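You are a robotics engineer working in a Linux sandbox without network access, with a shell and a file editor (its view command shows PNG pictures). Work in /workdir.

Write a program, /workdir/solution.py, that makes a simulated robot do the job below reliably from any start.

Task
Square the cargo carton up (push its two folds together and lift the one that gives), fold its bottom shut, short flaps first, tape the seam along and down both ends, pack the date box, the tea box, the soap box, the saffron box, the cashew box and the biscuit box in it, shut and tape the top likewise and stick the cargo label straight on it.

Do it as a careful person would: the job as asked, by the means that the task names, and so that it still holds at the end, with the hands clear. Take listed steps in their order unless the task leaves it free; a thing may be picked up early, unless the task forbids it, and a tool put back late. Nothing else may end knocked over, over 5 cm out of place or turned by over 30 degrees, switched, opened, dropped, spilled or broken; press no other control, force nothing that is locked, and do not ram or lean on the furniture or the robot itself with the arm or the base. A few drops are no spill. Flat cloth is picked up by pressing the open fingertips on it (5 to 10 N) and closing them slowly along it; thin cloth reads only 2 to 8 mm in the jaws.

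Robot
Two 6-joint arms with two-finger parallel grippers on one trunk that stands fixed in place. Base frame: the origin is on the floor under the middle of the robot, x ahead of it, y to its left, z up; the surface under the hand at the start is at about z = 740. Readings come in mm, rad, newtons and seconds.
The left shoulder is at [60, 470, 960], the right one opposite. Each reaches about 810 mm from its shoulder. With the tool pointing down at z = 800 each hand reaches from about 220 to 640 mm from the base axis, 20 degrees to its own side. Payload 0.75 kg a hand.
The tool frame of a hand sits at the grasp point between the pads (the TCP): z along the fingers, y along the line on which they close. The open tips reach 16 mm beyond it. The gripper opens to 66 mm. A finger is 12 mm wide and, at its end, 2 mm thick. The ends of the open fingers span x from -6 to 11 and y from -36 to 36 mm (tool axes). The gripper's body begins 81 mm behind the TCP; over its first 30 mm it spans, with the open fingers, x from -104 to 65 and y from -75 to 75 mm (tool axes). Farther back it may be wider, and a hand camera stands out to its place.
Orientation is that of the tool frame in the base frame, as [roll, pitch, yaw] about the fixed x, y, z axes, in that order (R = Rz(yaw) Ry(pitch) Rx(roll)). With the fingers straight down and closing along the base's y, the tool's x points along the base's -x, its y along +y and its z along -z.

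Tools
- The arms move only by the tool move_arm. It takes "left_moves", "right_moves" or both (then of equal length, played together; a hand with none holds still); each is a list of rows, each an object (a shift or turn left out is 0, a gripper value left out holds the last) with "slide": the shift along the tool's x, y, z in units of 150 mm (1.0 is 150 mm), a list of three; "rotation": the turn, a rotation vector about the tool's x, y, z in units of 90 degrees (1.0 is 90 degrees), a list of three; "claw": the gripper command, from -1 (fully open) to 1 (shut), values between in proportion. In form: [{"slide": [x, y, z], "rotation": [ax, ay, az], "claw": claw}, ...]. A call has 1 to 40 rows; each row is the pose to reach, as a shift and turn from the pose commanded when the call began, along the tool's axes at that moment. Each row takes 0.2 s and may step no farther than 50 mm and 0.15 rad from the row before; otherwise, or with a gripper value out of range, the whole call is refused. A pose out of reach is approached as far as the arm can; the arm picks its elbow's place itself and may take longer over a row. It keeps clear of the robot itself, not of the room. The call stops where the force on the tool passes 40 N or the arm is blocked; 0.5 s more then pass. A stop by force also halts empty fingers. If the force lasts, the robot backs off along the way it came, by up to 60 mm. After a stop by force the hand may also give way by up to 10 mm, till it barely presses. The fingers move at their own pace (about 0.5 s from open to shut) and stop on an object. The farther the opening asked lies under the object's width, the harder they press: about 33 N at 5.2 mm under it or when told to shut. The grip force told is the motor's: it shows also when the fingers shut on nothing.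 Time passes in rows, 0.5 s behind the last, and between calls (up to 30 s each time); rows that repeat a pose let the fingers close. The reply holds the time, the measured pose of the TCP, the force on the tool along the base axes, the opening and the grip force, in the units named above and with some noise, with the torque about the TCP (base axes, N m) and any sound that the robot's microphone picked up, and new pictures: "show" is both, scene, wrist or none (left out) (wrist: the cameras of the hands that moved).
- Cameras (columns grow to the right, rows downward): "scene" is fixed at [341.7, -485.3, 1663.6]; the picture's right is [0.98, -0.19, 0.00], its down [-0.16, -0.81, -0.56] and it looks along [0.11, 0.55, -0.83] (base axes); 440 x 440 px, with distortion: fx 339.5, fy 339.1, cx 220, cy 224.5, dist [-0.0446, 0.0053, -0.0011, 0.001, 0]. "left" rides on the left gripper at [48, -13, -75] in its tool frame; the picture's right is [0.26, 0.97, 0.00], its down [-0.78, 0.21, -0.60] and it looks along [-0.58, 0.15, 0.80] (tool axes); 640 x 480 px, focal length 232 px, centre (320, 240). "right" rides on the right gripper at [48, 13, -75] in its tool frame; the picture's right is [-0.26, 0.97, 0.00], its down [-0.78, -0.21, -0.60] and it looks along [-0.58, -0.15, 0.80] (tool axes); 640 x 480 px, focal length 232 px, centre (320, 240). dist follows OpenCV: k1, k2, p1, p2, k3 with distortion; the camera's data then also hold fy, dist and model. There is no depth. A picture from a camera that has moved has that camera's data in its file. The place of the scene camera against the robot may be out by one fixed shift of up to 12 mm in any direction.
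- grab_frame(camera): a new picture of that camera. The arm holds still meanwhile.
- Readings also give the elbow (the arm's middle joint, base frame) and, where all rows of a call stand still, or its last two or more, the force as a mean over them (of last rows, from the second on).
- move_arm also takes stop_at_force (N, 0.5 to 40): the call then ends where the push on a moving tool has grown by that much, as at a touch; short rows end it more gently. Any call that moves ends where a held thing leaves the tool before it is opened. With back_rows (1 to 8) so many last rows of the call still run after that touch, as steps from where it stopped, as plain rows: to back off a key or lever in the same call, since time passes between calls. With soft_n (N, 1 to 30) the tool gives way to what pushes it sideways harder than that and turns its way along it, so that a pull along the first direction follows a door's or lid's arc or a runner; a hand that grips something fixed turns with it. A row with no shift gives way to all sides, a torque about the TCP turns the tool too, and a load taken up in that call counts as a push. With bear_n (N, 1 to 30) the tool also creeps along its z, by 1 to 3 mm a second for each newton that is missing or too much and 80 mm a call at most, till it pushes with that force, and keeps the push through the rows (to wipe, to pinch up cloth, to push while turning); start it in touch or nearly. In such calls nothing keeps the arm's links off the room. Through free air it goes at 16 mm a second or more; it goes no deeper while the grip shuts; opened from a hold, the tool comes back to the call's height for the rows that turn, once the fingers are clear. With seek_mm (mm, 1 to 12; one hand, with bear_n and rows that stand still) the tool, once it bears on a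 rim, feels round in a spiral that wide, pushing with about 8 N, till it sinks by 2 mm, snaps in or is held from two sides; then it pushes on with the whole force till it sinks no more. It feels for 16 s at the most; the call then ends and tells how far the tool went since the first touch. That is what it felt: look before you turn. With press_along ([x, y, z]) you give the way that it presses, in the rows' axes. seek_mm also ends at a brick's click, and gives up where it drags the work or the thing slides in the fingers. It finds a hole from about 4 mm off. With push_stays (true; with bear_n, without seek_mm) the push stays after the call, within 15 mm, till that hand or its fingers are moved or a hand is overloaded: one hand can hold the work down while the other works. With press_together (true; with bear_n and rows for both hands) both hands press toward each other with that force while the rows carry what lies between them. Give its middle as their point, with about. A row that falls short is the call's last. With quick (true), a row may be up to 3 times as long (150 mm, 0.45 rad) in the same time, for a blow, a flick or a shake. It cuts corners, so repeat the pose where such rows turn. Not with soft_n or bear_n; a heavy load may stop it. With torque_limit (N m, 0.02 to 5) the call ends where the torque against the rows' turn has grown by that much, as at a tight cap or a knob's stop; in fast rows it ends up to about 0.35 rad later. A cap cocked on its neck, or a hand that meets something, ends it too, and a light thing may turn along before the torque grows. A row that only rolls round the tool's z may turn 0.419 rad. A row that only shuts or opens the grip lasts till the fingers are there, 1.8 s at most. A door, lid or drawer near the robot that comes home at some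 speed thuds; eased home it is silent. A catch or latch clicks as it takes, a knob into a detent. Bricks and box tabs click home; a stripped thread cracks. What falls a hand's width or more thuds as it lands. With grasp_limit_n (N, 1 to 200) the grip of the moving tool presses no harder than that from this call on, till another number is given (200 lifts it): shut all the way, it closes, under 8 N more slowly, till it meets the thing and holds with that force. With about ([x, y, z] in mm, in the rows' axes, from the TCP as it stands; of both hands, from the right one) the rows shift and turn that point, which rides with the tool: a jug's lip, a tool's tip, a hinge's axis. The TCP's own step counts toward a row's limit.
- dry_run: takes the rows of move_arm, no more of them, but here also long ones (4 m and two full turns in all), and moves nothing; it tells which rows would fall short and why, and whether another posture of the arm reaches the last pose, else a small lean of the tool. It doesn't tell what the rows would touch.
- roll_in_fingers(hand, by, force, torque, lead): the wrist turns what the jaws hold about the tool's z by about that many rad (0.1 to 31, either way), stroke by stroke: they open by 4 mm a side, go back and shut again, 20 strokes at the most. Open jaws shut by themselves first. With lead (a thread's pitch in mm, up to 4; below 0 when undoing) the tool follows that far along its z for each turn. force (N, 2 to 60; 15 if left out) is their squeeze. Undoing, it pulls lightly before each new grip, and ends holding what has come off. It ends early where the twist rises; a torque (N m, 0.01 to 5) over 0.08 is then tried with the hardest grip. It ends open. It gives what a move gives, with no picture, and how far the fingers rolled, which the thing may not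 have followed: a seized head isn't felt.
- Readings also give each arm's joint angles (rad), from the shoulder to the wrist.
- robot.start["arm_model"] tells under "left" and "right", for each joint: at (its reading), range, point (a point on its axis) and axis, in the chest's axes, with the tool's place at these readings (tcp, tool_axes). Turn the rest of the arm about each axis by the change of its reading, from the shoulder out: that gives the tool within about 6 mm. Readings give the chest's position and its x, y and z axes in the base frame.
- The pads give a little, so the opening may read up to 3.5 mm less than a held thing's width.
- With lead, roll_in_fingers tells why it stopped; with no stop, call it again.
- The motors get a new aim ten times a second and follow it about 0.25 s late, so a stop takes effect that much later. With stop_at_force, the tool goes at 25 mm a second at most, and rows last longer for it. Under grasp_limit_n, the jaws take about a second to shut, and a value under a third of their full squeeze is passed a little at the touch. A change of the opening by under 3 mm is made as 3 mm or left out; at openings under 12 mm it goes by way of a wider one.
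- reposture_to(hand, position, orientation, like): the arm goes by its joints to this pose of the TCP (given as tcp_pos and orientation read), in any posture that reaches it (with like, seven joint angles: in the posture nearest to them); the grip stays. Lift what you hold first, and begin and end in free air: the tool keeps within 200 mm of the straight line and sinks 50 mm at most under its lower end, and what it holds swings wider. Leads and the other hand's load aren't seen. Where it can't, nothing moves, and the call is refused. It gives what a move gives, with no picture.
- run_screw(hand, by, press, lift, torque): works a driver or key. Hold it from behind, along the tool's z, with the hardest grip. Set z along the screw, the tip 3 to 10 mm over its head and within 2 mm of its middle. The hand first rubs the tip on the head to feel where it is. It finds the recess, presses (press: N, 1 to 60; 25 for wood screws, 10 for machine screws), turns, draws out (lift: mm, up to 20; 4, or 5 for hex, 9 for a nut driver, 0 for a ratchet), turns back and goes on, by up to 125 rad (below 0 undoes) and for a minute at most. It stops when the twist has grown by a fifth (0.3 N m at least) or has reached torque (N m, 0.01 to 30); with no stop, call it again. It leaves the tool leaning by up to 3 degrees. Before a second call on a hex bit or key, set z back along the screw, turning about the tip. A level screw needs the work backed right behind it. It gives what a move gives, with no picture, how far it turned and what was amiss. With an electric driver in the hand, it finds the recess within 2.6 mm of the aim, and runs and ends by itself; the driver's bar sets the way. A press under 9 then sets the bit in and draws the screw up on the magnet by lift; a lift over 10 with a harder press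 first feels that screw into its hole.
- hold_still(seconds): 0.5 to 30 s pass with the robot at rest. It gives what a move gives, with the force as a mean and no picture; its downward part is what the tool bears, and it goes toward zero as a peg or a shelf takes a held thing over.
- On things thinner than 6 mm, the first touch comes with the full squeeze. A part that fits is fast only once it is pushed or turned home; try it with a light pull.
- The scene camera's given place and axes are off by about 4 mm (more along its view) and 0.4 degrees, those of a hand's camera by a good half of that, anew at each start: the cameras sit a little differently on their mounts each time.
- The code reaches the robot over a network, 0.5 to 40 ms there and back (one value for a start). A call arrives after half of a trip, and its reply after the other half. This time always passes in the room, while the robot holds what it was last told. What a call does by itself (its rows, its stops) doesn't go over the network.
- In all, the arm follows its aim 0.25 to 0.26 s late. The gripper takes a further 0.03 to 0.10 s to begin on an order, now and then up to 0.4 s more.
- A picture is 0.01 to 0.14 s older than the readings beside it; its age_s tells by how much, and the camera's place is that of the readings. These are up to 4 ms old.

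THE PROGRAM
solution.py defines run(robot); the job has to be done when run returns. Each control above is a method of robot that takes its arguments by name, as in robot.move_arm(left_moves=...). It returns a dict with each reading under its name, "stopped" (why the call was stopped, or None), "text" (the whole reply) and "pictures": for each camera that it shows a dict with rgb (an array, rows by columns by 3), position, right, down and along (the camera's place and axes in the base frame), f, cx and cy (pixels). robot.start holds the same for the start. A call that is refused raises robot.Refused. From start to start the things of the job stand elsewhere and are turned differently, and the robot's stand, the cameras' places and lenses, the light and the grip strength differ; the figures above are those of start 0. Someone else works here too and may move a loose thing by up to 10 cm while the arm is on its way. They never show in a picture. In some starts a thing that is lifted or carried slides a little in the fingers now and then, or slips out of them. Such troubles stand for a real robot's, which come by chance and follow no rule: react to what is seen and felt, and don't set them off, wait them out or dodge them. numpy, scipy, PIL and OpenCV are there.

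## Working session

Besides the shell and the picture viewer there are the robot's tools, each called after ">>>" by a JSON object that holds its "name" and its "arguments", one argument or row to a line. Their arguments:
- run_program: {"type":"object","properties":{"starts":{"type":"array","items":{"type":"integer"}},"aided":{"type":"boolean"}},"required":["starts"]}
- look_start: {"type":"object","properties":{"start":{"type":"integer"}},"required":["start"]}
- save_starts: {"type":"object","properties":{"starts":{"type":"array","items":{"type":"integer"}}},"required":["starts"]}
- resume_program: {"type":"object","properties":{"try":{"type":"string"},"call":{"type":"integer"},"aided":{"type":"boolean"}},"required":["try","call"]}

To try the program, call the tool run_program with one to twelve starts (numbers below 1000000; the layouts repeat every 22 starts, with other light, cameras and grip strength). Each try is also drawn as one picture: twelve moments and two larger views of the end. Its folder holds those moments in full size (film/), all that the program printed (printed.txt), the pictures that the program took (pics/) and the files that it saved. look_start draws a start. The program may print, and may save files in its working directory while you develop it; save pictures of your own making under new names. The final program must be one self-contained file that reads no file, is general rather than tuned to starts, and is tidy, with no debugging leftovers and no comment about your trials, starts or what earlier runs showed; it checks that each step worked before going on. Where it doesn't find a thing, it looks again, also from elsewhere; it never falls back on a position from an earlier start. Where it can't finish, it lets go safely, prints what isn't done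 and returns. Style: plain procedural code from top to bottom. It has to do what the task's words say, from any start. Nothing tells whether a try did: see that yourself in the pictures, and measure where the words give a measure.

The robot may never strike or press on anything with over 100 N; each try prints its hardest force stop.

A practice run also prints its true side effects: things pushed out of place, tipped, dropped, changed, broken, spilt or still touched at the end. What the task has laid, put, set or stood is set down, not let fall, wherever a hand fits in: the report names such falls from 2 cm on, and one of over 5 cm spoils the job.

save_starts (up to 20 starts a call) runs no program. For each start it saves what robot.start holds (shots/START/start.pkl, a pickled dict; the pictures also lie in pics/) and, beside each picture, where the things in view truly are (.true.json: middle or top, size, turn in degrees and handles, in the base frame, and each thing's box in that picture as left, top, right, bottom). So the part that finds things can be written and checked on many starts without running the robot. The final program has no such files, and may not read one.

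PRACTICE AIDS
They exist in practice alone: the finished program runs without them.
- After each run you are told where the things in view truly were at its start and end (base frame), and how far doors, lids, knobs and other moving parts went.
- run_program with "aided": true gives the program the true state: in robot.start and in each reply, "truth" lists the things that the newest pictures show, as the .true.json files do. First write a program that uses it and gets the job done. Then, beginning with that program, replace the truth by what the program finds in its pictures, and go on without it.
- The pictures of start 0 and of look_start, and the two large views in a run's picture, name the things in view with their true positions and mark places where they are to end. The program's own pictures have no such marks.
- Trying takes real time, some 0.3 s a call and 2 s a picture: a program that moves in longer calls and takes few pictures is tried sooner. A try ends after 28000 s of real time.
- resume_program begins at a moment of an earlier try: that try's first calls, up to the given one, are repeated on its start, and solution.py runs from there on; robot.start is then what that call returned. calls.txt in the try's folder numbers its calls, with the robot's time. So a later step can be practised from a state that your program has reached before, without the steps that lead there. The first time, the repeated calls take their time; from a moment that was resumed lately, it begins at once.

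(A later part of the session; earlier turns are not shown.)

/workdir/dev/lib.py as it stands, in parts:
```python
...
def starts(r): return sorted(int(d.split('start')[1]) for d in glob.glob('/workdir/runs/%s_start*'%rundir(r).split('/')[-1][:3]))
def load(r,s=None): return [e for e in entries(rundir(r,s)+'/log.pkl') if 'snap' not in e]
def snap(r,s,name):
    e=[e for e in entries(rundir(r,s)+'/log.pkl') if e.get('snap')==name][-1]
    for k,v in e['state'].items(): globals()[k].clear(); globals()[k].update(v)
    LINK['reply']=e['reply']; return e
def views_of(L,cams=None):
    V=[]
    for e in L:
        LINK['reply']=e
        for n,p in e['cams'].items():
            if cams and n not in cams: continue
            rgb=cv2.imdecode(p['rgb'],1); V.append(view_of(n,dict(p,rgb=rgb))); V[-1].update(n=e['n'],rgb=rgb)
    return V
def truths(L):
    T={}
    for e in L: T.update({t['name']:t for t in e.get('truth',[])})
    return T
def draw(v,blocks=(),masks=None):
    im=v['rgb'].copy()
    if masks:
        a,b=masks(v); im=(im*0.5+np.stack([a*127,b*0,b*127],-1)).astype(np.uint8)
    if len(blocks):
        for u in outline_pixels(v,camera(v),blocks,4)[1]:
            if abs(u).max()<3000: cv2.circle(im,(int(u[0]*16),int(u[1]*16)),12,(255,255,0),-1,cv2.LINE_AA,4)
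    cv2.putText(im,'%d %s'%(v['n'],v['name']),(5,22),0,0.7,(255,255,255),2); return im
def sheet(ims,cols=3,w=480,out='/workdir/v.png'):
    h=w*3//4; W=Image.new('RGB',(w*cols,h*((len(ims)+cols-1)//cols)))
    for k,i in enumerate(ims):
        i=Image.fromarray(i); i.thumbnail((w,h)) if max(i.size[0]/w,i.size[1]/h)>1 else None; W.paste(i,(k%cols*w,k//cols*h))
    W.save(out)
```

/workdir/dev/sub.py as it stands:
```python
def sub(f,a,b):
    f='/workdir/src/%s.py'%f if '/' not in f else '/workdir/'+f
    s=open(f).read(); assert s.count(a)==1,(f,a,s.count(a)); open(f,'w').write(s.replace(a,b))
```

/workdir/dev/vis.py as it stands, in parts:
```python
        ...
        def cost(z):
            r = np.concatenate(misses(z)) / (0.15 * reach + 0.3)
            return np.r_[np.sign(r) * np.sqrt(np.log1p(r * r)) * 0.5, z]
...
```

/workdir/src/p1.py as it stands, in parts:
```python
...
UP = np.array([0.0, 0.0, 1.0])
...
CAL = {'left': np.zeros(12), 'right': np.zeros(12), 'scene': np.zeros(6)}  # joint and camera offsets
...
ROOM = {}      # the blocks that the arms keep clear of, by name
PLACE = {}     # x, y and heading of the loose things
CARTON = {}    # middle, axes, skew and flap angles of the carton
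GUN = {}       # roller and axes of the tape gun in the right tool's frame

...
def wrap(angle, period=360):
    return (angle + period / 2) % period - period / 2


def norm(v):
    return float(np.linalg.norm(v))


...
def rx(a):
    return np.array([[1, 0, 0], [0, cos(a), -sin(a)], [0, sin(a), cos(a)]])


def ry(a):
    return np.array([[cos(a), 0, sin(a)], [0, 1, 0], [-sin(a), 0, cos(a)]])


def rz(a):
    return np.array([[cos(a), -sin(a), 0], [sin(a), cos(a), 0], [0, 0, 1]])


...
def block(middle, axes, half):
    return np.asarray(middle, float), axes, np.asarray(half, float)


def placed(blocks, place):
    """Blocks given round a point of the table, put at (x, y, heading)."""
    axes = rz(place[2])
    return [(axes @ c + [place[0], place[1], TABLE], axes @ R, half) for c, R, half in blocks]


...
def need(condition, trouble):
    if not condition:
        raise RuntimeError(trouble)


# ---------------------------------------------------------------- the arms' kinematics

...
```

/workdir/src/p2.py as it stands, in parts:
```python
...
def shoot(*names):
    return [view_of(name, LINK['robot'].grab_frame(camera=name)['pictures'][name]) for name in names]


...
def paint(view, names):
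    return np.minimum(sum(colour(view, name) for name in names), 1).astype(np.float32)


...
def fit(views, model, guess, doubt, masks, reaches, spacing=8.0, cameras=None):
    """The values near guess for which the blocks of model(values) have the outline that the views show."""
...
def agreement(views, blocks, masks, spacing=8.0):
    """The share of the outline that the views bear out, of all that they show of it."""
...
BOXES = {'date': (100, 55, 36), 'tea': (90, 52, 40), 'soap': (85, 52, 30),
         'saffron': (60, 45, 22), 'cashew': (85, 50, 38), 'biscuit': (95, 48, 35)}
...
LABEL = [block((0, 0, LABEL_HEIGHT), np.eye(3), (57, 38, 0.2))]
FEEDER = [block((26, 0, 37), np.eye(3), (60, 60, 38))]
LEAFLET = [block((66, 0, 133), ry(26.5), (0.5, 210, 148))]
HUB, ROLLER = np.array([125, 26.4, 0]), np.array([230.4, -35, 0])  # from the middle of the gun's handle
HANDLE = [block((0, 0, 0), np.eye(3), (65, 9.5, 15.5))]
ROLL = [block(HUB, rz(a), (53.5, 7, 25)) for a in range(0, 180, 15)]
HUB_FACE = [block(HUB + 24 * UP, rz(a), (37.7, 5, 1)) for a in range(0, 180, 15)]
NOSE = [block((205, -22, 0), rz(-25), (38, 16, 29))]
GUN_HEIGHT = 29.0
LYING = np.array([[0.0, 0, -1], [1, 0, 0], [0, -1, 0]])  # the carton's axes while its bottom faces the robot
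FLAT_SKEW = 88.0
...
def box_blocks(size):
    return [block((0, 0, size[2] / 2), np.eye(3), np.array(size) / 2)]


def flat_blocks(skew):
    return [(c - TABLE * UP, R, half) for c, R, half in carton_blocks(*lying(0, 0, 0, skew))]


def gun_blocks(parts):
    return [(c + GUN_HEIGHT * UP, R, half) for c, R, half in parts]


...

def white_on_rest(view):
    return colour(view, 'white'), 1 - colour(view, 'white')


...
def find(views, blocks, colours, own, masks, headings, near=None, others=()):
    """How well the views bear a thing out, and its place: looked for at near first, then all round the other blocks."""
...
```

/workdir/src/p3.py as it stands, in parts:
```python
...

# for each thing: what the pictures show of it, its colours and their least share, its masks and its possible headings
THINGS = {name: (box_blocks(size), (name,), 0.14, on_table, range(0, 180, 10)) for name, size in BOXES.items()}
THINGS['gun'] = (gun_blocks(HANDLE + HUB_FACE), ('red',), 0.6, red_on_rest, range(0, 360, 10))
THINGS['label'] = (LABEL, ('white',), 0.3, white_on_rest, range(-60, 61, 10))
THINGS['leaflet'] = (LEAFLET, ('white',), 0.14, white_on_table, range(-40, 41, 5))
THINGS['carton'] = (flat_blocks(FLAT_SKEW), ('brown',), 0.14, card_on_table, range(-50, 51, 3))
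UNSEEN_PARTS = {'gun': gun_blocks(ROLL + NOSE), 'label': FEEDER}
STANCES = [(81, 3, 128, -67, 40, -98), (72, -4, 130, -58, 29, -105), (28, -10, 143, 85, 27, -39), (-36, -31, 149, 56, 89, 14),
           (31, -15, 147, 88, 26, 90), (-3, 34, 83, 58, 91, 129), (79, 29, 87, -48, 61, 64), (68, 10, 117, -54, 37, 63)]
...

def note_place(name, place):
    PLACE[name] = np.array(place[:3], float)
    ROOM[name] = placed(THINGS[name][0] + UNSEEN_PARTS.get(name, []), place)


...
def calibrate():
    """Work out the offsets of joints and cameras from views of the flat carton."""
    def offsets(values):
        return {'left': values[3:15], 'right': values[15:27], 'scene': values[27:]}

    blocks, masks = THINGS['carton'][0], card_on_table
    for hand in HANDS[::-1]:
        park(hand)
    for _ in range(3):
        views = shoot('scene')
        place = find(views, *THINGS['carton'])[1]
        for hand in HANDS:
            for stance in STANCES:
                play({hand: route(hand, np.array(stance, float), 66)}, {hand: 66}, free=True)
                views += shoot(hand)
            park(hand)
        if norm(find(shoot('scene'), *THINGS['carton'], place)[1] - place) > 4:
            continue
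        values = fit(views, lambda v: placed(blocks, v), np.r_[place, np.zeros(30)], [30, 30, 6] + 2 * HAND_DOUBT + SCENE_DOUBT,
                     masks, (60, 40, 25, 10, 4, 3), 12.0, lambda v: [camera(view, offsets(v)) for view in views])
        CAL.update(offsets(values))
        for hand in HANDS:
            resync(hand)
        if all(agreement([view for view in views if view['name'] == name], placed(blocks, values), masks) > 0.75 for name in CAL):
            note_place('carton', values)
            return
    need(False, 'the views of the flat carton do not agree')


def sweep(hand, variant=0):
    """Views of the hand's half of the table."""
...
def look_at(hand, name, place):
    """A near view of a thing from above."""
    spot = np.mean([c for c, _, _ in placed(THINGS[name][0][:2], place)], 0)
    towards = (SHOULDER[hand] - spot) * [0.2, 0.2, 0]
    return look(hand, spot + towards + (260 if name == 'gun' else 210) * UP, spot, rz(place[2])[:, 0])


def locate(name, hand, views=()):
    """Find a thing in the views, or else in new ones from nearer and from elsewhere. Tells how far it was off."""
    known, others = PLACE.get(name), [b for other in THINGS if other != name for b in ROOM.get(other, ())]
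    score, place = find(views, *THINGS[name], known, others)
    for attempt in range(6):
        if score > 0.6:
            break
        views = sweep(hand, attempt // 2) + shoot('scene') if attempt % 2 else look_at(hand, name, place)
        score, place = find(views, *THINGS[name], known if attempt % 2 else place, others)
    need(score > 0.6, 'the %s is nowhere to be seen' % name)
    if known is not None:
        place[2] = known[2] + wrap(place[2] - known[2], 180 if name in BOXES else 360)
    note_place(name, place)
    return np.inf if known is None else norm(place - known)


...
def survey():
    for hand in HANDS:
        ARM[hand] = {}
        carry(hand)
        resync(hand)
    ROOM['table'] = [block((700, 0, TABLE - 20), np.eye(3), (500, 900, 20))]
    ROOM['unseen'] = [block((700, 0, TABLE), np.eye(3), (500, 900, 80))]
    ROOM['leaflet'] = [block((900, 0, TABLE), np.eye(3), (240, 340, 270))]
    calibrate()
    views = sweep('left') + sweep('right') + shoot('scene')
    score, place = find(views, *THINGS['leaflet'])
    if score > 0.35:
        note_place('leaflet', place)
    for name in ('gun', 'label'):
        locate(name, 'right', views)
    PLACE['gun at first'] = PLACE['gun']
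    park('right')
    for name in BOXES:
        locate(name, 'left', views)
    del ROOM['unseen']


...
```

```bash
cd /workdir; cat > /tmp/t.py <<'EOF'
exec(open('/workdir/dev/lib.py').read())
def parts(v):
    return [block((v[0]/2,0,0),np.eye(3),(65+v[0]/2,9.5+v[1],15.5+v[2]))]+[block(HUB+[v[5],v[6],24+v[3]],rz(a),(37.7+v[4],5,1)) for a in range(0,180,15)]
for s in (12,19,22,27,28,32):
    L=load('088',s); E=[e for e in L if e['call']=='grab_frame' and 'right' in e['cams'] and any(k in e['tag'] for k in ('come_over','drag','put_gun','look_at')) and e['stage'] in('tape1','tape2','home')]
    # groups with the gun at one place
    G={}
    for e in E:
        t=[t for t in e['truth'] if t['name']=='red tape gun']
        if t: G.setdefault(tuple(np.round(np.array(t[0]['centre'])/3)),[]).append(e)
    for k,es in G.items():
        CAL.update(es[0]['cal']); V=views_of(es); nxt=[x for x in L if x['n']>es[-1]['n']][0]; p0=nxt['place']['gun']
        if s==32 and p0[2]<0: p0=p0+[0,0,180]
        sc0=[agreement([v],placed(gun_blocks(parts(np.zeros(7))),p0),red_on_rest,5.) for v in V]
        if len(V)<2: continue
        v=fit(V,lambda v:placed(gun_blocks(parts(v[3:])),v[:3]),np.r_[p0,np.zeros(7)],[5,5,3,4,3,3,3,3,2,2],red_on_rest,(10,5,3),4.)
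        print(s,len(V),v[3:],np.round(sc0,2).tolist(),[round(float(agreement([x],placed(gun_blocks(parts(v[3:])),v[:3]),red_on_rest,5.)),2) for x in V])
EOF
python3 /tmp/t.py | sed 's/\([0-9]\.[0-9][0-9]\)[0-9]*/\1/g'
```

```text
12 6 [ 0.2  0.8 -5.7 -2.5 -0.1 -0.  -0.4] [0.25, 0.38, 0.50, 0.30, 0.34, 0.67] [0.58, 0.92, 0.73, 0.6, 0.86, 0.4]
19 2 [-2.7 -0.3 -1.  -3.5  0.4 -3.6 -1.8] [0.64, 0.68] [0.83, 0.88]
19 2 [-1.5  0.9 -2.6 -0.2 -0.6 -1.8  0.3] [0.72, 0.80] [0.84, 0.91]
19 2 [-1.2  0.9 -2.2 -2.1 -0.2 -0.6  0.9] [0.92, 0.76] [0.92, 0.91]
22 2 [ 0.5  0.5 -1.3  0.8 -0.1  0.1  0.3] [0.80, 0.83] [0.85, 0.83]
22 2 [-1.2  0.9  1.2 -0.1 -0.3  0.1  1. ] [0.87, 0.81] [0.89, 0.83]
22 2 [-0.1 -0.1 -0.5  0.9 -0.3 -0.1  0.8] [0.88, 0.83] [0.89, 0.84]
27 2 [-1.1  1.5 -8.2 -2.3 -0.3  1.9  1. ] [0.11, 0.74] [0.53, 0.79]
27 2 [-0.4  0.7 -2.3 -0.4 -0.8 -1.1 -0.4] [0.81, 0.74] [0.87, 0.79]
27 2 [ 0.8  4.4 -6.8 -4.6  0.5  1.7 -2.7] [0.20, 0.58] [0.64, 0.79]
28 2 [-0.7  0.8  0.  -0.4 -0.4  0.3  0.3] [0.87, 0.81] [0.88, 0.79]
28 2 [ 0.4 -0.2 -0.4 -1.3  0.5  0.9 -1. ] [0.74, 0.85] [0.73, 0.81]
28 6 [-0.4 -0.2 -0.3  1.   0.   1.   0.7] [0.56, 0.51, 0.82, 0.75, 0.88, 0.85] [0.63, 0.71, 0.88, 0.85, 0.84, 0.87]
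32 2 [-2.5 -0.3 -0.6 -1.  -0.5 -3.2 -0.8] [0.61, 0.91] [0.83, 0.94]
32 2 [-0.9  1.  -3.7 -1.7 -0.5 -1.1  0.1] [0.68, 0.72] [0.87, 0.93]
32 2 [-1.7  0.9 -1.9 -0.7 -0.7 -2.   0.4] [0.81, 0.70] [0.96, 0.92]
32 2 [-0.4  1.  -3.  -1.9 -0.3 -0.2 -0.4] [0.75, 0.66] [0.96, 0.86]
```

```bash
cd /workdir; grep -h laid runs/088_*/out.txt | awk '{print $3,$4,$5,$6,$7,$8,$9,$10}' | sed 's/True//; s/\[ */[/' | sort | awk '{k=$1; $1=""; a[k]=a[k] $0 ";"} END {for (k in a) print k a[k]}' | sed 's/\. / /g; s/\.\]/]/g'; cat > /tmp/t.py <<'EOF'
exec(open('/workdir/dev/lib.py').read())
L=load('088',29); E=[e for e in L if e['call']=='grab_frame' and e['tag'].split('/')[-1].startswith('lay_box') and 'left' in e['cams']]
CAL.update(E[0]['cal']); sheet([draw(v) for v in views_of(E)],3,500)
EOF
python3 /tmp/t.py
```

```text
cashew [-47 47 -49] y1 t0; [-48 46 -49] y-0 t0; [-49 46 -49] y1 t0; [-50 43 -49] y-2 t0; [-50 43 -49] y2 t0; [-50 45 -49] y-0 t0; [-50 46 -49] y-1 t0; [-51 42 -49] y3 t0; [-53 45 -49] y1 t0; [-54 47 -49] y-1 t0; [-57 46 -49] y-2 t0;
saffron [-43 -39 -87] y1 t0; [-44 -39 -87] y1 t0; [-48 -41 -87] y1 t0; [-50 -33 -87] y-1 t0; [-50 -35 -87] y0 t0; [-50 -37 -87] y1 t0; [-50 -38 -87] y1 t0; [-50 -40 -87] y1 t0; [-51 -34 -87] y1 t0; [-52 -38 -87] y5 t0; [-54 -36 -87] y-1 t0;
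tea [49 -41 -78] y0 t0; [49 -41 -78] y2 t0; [50 -44 -78] y-1 t0; [51 -43 -78] y0 t0; [52 -40 -78] y-0 t0; [52 -42 -78] y1 t0; [54 -42 -78] y3 t0; [55 -37 -78] y0 t0; [55 -43 -78] y0 t0; [55 -44 -78] y0 t0; [61 -43 -78] y-2 t0;
biscuit [-44 -48 -58] y-0 t0; [-50 -45 -58] y1 t0; [-50 -47 -58] y-0 t0; [-52 -42 -58] y0 t0; [-52 -44 -58] y1 t0; [-52 -45 -58] y1 t0; [-53 -48 -58] y1 t0; [-54 -46 -58] y-0 t0; [-55 -43 -58] y-0 t0; [-59 -51 -58] y3 t0; [-62 -46 -58] y-1 t0;
soap [-45 35 -83] y2 t0; [-45 35 -83] y2 t0; [-47 37 -83] y0 t0; [-47 40 -83] y-0 t0; [-48 38 -83] y-1 t0; [-49 37 -83] y0 t0; [-49 38 -83] y-1 t0; [-50 33 -83] y-1 t0; [-50 41 -83] y1 t0; [-52 34 -83] y-1 t0; [-60 35 -83] y-1 t0;
date [49 36 -80] y-0 t0; [50 38 -80] y-0 t0; [50 38 -80] y2 t0; [51 43 -80] y-0 t0; [53 39 -80] y-0 t0; [53 43 -80] y-1 t0; [55 41 -80] y0 t0; [56 39 -80] y-1 t0; [57 40 -80] y1 t0; [58 38 -80] y0 t0; [59 35 -80] y1 t0;
```

View /workdir/v.png

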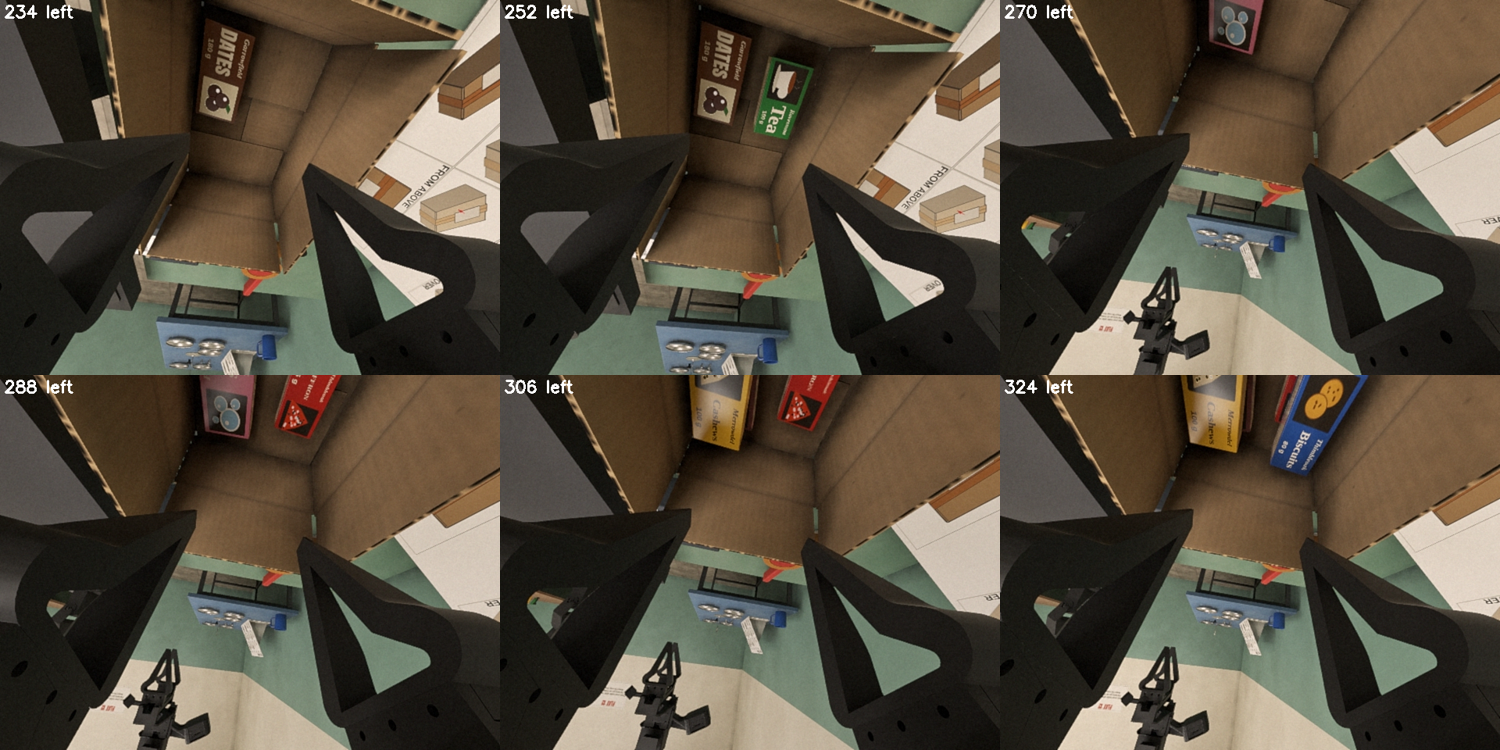

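```bash
cd /workdir; cp -r src src_088; cat > /tmp/e2.py <<'EOF'
exec(open('/workdir/dev/sub.py').read())
# ---- p1
sub('p1',"PLACE = {}     # x, y and heading of the loose things\n","PLACE = {}     # x, y and heading of the loose things\nLIE = {}       # for a thing that does not lie flat, the number of the way that it lies\n")
sub('p1','''# ---------------------------------------------------------------- the arms' kinematics''','''def cheapest(places, near, cost, scale):
    """The place for which its cost and its distance from near, counted in scales, are least together."""
    best = (np.inf, near)
    for place in sorted(places, key=lambda place: norm(place - near)):
        if norm(place - near) / scale < best[0]:
            best = min(best, (cost(place) + norm(place - near) / scale, place), key=lambda x: x[0])
    return best[1]


# ---------------------------------------------------------------- the arms' kinematics''')
# ---- p2
sub('p2',"GUN_HEIGHT = 29.0\n","GUN_LIES = [(np.eye(3), 29.0), (ry(-21) @ rx(-90), 53.5), (ry(-7) @ rx(90), 59.5)]  # flat or on edge: its axes and its hub's height\n")
sub('p2','''def gun_blocks(parts):
    return [(c + GUN_HEIGHT * UP, R, half) for c, R, half in parts]
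''','''def gun_blocks(parts, lie=0):
    """Parts of the gun, given from the point of the table under its hub."""
    axes, height = GUN_LIES[lie]
    return [(axes @ (c - HUB) + height * UP, axes @ R, half) for c, R, half in parts]
''')
sub('p2','''def white_on_rest(view):''','''def gun_on_table(view):
    return paint(view, ('red', 'tape')), paint(view, ('table', 'white'))


def white_on_rest(view):''')
# ---- p3
sub('p3','''# for each thing: what the pictures show of it, its colours and their least share, its masks and its possible headings
THINGS = {name: (box_blocks(size), (name,), 0.14, on_table, range(0, 180, 10)) for name, size in BOXES.items()}
THINGS['gun'] = (gun_blocks(HANDLE + HUB_FACE), ('red',), 0.6, red_on_rest, range(0, 360, 10))
THINGS['label'] = (LABEL, ('white',), 0.3, white_on_rest, range(-60, 61, 10))
THINGS['leaflet'] = (LEAFLET, ('white',), 0.14, white_on_table, range(-40, 41, 5))
THINGS['carton'] = (flat_blocks(FLAT_SKEW), ('brown',), 0.14, card_on_table, range(-50, 51, 3))
UNSEEN_PARTS = {'gun': gun_blocks(ROLL + NOSE), 'label': FEEDER}
''','''# for each way that a thing may lie: what the pictures show of it, its colours and their least share, its masks and its headings
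THINGS = {name: [(box_blocks(size), (name,), 0.14, on_table, range(0, 180, 10)) for size in ((a, b, c), (a, c, b))] for name, (a, b, c) in BOXES.items()}
THINGS['gun'] = ([(gun_blocks(HANDLE + HUB_FACE), ('red',), 0.6, red_on_rest, range(0, 360, 10))]
                 + [(gun_blocks(HANDLE + ROLL, lie), ('red', 'tape'), 0.6, gun_on_table, range(0, 360, 10)) for lie in (1, 2)])
THINGS['label'] = [(LABEL, ('white',), 0.3, white_on_rest, range(-60, 61, 10))]
THINGS['leaflet'] = [(LEAFLET, ('white',), 0.14, white_on_table, range(-40, 41, 5))]
THINGS['carton'] = [(flat_blocks(FLAT_SKEW), ('brown',), 0.14, card_on_table, range(-50, 51, 3))]
''')
sub('p3','''def note_place(name, place):
    PLACE[name] = np.array(place[:3], float)
    ROOM[name] = placed(THINGS[name][0] + UNSEEN_PARTS.get(name, []), place)
''','''def blocks_of(name, place):
    lie = LIE.get(name, 0)
    if name == 'gun':
        return placed(gun_blocks(HANDLE + ROLL[::3] + NOSE, lie), place)
    return placed(THINGS[name][lie][0] + (FEEDER if name == 'label' else []), place)


def note_place(name, place):
    PLACE[name], ROOM[name] = np.array(place[:3], float), blocks_of(name, place)
''')
sub('p3',"blocks, masks = THINGS['carton'][0], card_on_table","flat = blocks, _, _, masks, _ = THINGS['carton'][0]")
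sub('p3',"place = find(views, *THINGS['carton'])[1]","place = find(views, *flat)[1]")
sub('p3',"find(shoot('scene'), *THINGS['carton'], place)","find(shoot('scene'), *flat, place)")
sub('p3',"placed(THINGS[name][0][:2], place)], 0)","blocks_of(name, place)[:2]], 0)")
sub('p3',"find(views, *THINGS['leaflet'])","find(views, *THINGS['leaflet'][0])")
sub('p3','''def locate(name, hand, views=()):
    """Find a thing in the views, or else in new ones from nearer and from elsewhere. Tells how far it was off."""
    known, others = PLACE.get(name), [b for other in THINGS if other != name for b in ROOM.get(other, ())]
    score, place = find(views, *THINGS[name], known, others)
    for attempt in range(6):
        if score > 0.6:
            break
        views = sweep(hand, attempt // 2) + shoot('scene') if attempt % 2 else look_at(hand, name, place)
        score, place = find(views, *THINGS[name], known if attempt % 2 else place, others)
    need(score > 0.6, 'the %s is nowhere to be seen' % name)
    if known is not None:
        place[2] = known[2] + wrap(place[2] - known[2], 180 if name in BOXES else 360)
    note_place(name, place)
    return np.inf if known is None else norm(place - known)
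''','''def recognise(name, views, near):
    """Score, place and lie of a thing in the views."""
    others = [b for other in THINGS if other != name for b in ROOM.get(other, ())]
    best = find(views, *THINGS[name][0], near, others) + (0,)
    for lie in range(1, len(THINGS[name])):
        if best[0] < 0.8:
            score, place = find(views, *THINGS[name][lie], near, others)
            best = max(best, (score - 0.05, place, lie), key=lambda x: x[0])
    return best


def locate(name, hand, views=()):
    """Find a thing in the views, or else in new ones from nearer and from elsewhere. Tells how far it was off."""
    known, lay = PLACE.get(name), LIE.get(name, 0)
    score, place, LIE[name] = recognise(name, views, known)
    for attempt in range(6):
        if score > 0.6:
            break
        views = sweep(hand, attempt // 2) + shoot('scene') if attempt % 2 else look_at(hand, name, place)
        score, place, LIE[name] = recognise(name, views, known if attempt % 2 else place)
    need(score > 0.6, 'the %s is nowhere to be seen' % name)
    if known is not None:
        place[2] = known[2] + wrap(place[2] - known[2], 180 if name in BOXES else 360)
    note_place(name, place)
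    return np.inf if known is None or LIE[name] != lay else norm(place - known)
''')
EOF
python3 /tmp/e2.py
cat > dev/t16.py <<'EOF'
# offline: fallen things of run 086
import sys; exec(open('/workdir/dev/lib.py').read())
ims=[]
for s in starts('086'):
    L=load('086',s); g=snap('086',s,'end')['H']['gauge']
    E=[e for e in L if 'gun_drop' in e['tag'] and e['call']=='grab_frame' or e['stage']=='tape1' and 'sweep' in e['tag'] and e['call']=='grab_frame']
    if not E: continue
    snap('086',s,'flip'); ROOM.pop('gun',None); LIE.clear(); V=views_of(E); t=truths([e for e in L if e['n']<=E[-1]['n']])['red tape gun']
    V=[v for v,e in zip(V,E) if 'see_carton' not in e['tag']]
    far=V[:-1]; near=V[-1:]
    t0=time.time(); oth=[b for o in THINGS if o!='gun' for b in ROOM.get(o,())]
    a=[find(far,*THINGS['gun'][k],None,oth) for k in range(3)]; b=[find(near,*THINGS['gun'][k],a[k][1],oth) for k in range(3)]
    print(s,len(far),t['centre'],t['yaw'],t['tilt'],'| far',*['%.2f'%x[0] for x in a],'| near',*['%.2f'%x[0] for x in b],max(b,key=lambda x:x[0])[1],'%.0fs'%(time.time()-t0))
    k=int(np.argmax([x[0] for x in b])); ims.append(draw(near[0],placed(THINGS['gun'][k][0],b[k][1])))
sheet(ims,4,400)
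EOF
python3 dev/t16.py
```

```text
2 5 [628.0, -398.0, 769.0] 39.0 0 | far 0.65 0.07 0.00 | near 0.94 0.05 0.00 [ 651.5 -368.7   39.3] 11s
5 5 [620.0, -334.0, 915.0] 72.0 2 | far 0.00 0.18 0.00 | near 0.00 0.00 0.07 [ 710.6 -380.2   53.9] 13s
6 5 [595.0, -425.0, 769.0] 66.0 0 | far 0.00 0.16 0.02 | near 0.95 0.00 0.00 [ 604.2 -385.5   66.2] 12s
7 5 [536.0, -390.0, 902.0] 83.0 14 | far 0.77 0.58 0.00 | near 0.00 0.00 0.00 [898. 497. 120.] 12s
10 5 [611.0, -392.0, 769.0] 127.0 0 | far 0.65 0.05 0.00 | near 0.95 0.00 0.00 [ 576.1 -371.5  126.2] 11s
11 5 [611.0, -381.0, 901.0] 69.0 15 | far 0.65 0.33 0.06 | near 0.95 0.65 0.00 [ 671.3 -297.9  121.1] 11sTraceback (most recent call last):
  File "/workdir/dev/t16.py", line 8, in <module>
    snap('086',s,'flip'); ROOM.pop('gun',None); LIE.clear(); V=views_of(E); t=truths([e for e in L if e['n']<=E[-1]['n']])['red tape gun']
    ~~~~^^^^^^^^^^^^^^^^
  File "<string>", line 16, in snap
IndexError: list index out of range
```

View /workdir/v.png

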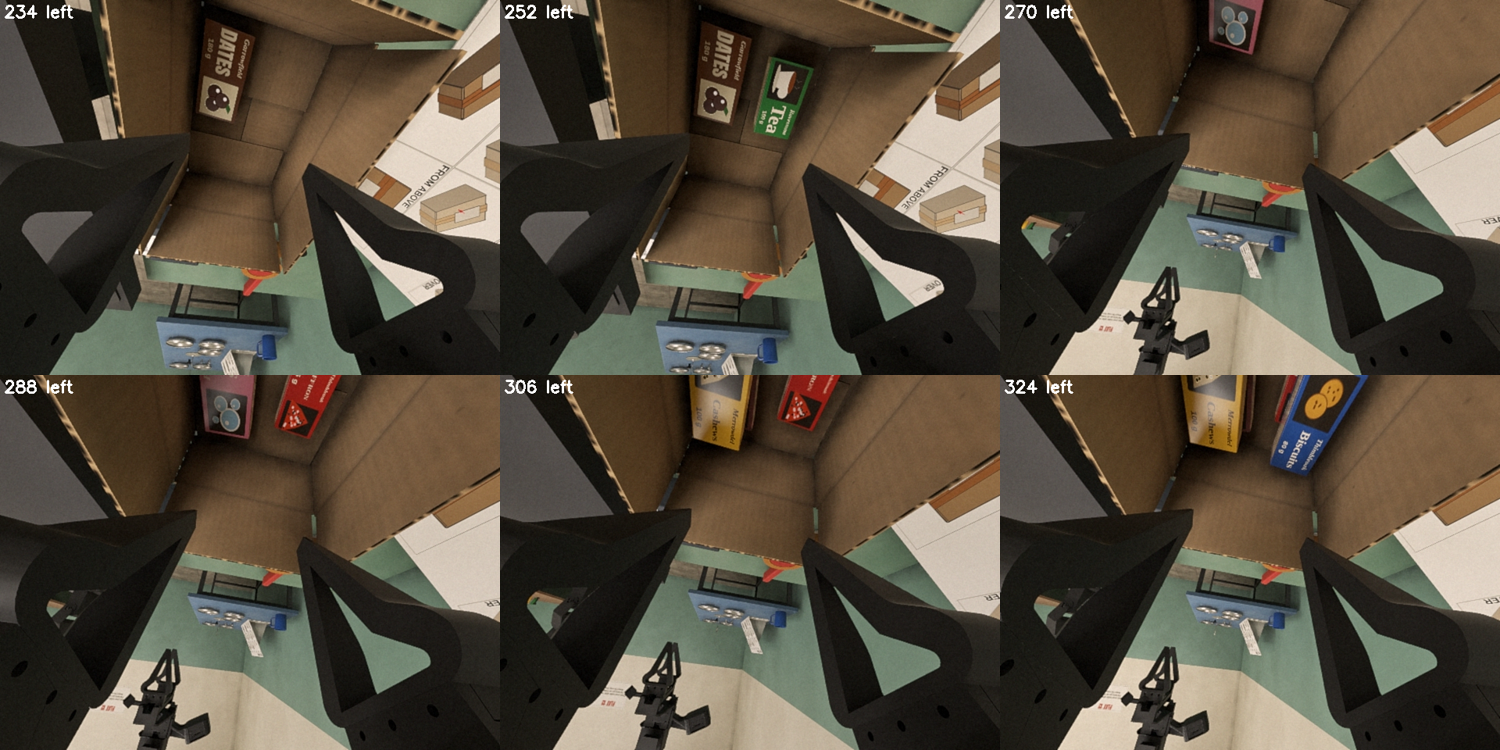

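```bash
cd /workdir; sed -i 's/    if not E: continue/    if not E or s==12: continue/; s/truths(\[e for e in L if e\[.n.\]<=E\[-1\]\[.n.\]\])/truths(L)/' dev/t16.py
sed -i 's/    k=int(np.argmax.*/    k=int(np.argmax([x[0] for x in a])); c=np.array(t["centre"]); v=min([v for v in V if v["name"]=="right"],key=lambda v:norm(project(v,c[None])[0]-[320,200])); ims.append(draw(v,placed(THINGS["gun"][k][0],a[k][1]),gun_on_table))/' dev/t16.py; python3 dev/t16.py
```

```text
2 5 [628.0, -398.0, 769.0] 39.0 0 | far 0.65 0.07 0.00 | near 0.94 0.05 0.00 [ 651.5 -368.7   39.3] 11s
5 5 [620.0, -334.0, 915.0] 72.0 2 | far 0.00 0.18 0.00 | near 0.00 0.00 0.07 [ 710.6 -380.2   53.9] 13s
6 5 [595.0, -425.0, 769.0] 66.0 0 | far 0.00 0.16 0.02 | near 0.95 0.00 0.00 [ 604.2 -385.5   66.2] 13s
7 5 [536.0, -390.0, 902.0] 83.0 14 | far 0.77 0.58 0.00 | near 0.00 0.00 0.00 [898. 497. 120.] 13s
10 5 [611.0, -392.0, 769.0] 127.0 0 | far 0.65 0.05 0.00 | near 0.95 0.00 0.00 [ 576.1 -371.5  126.2] 11s
11 5 [611.0, -381.0, 901.0] 69.0 15 | far 0.65 0.33 0.06 | near 0.95 0.65 0.00 [ 671.3 -297.9  121.1] 12s
13 5 [671.0, -434.0, 789.0] 126.0 90 | far 0.00 0.47 0.00 | near 0.00 0.56 0.62 [ 644.5 -401.2  130.1] 13s
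15 5 [591.0, -437.0, 789.0] 138.0 90 | far 0.00 0.59 0.06 | near 0.00 0.55 0.05 [ 568.6 -410.8  138.8] 13s
16 5 [618.0, -482.0, 789.0] 122.0 90 | far 0.00 0.41 0.02 | near 0.00 0.10 0.00 [ 591.4 -415.6  262. ] 13s
17 5 [623.0, -372.0, 913.0] 83.0 0 | far 0.00 0.68 0.00 | near 0.00 0.00 0.00 [205. 301. 180.] 13s
```

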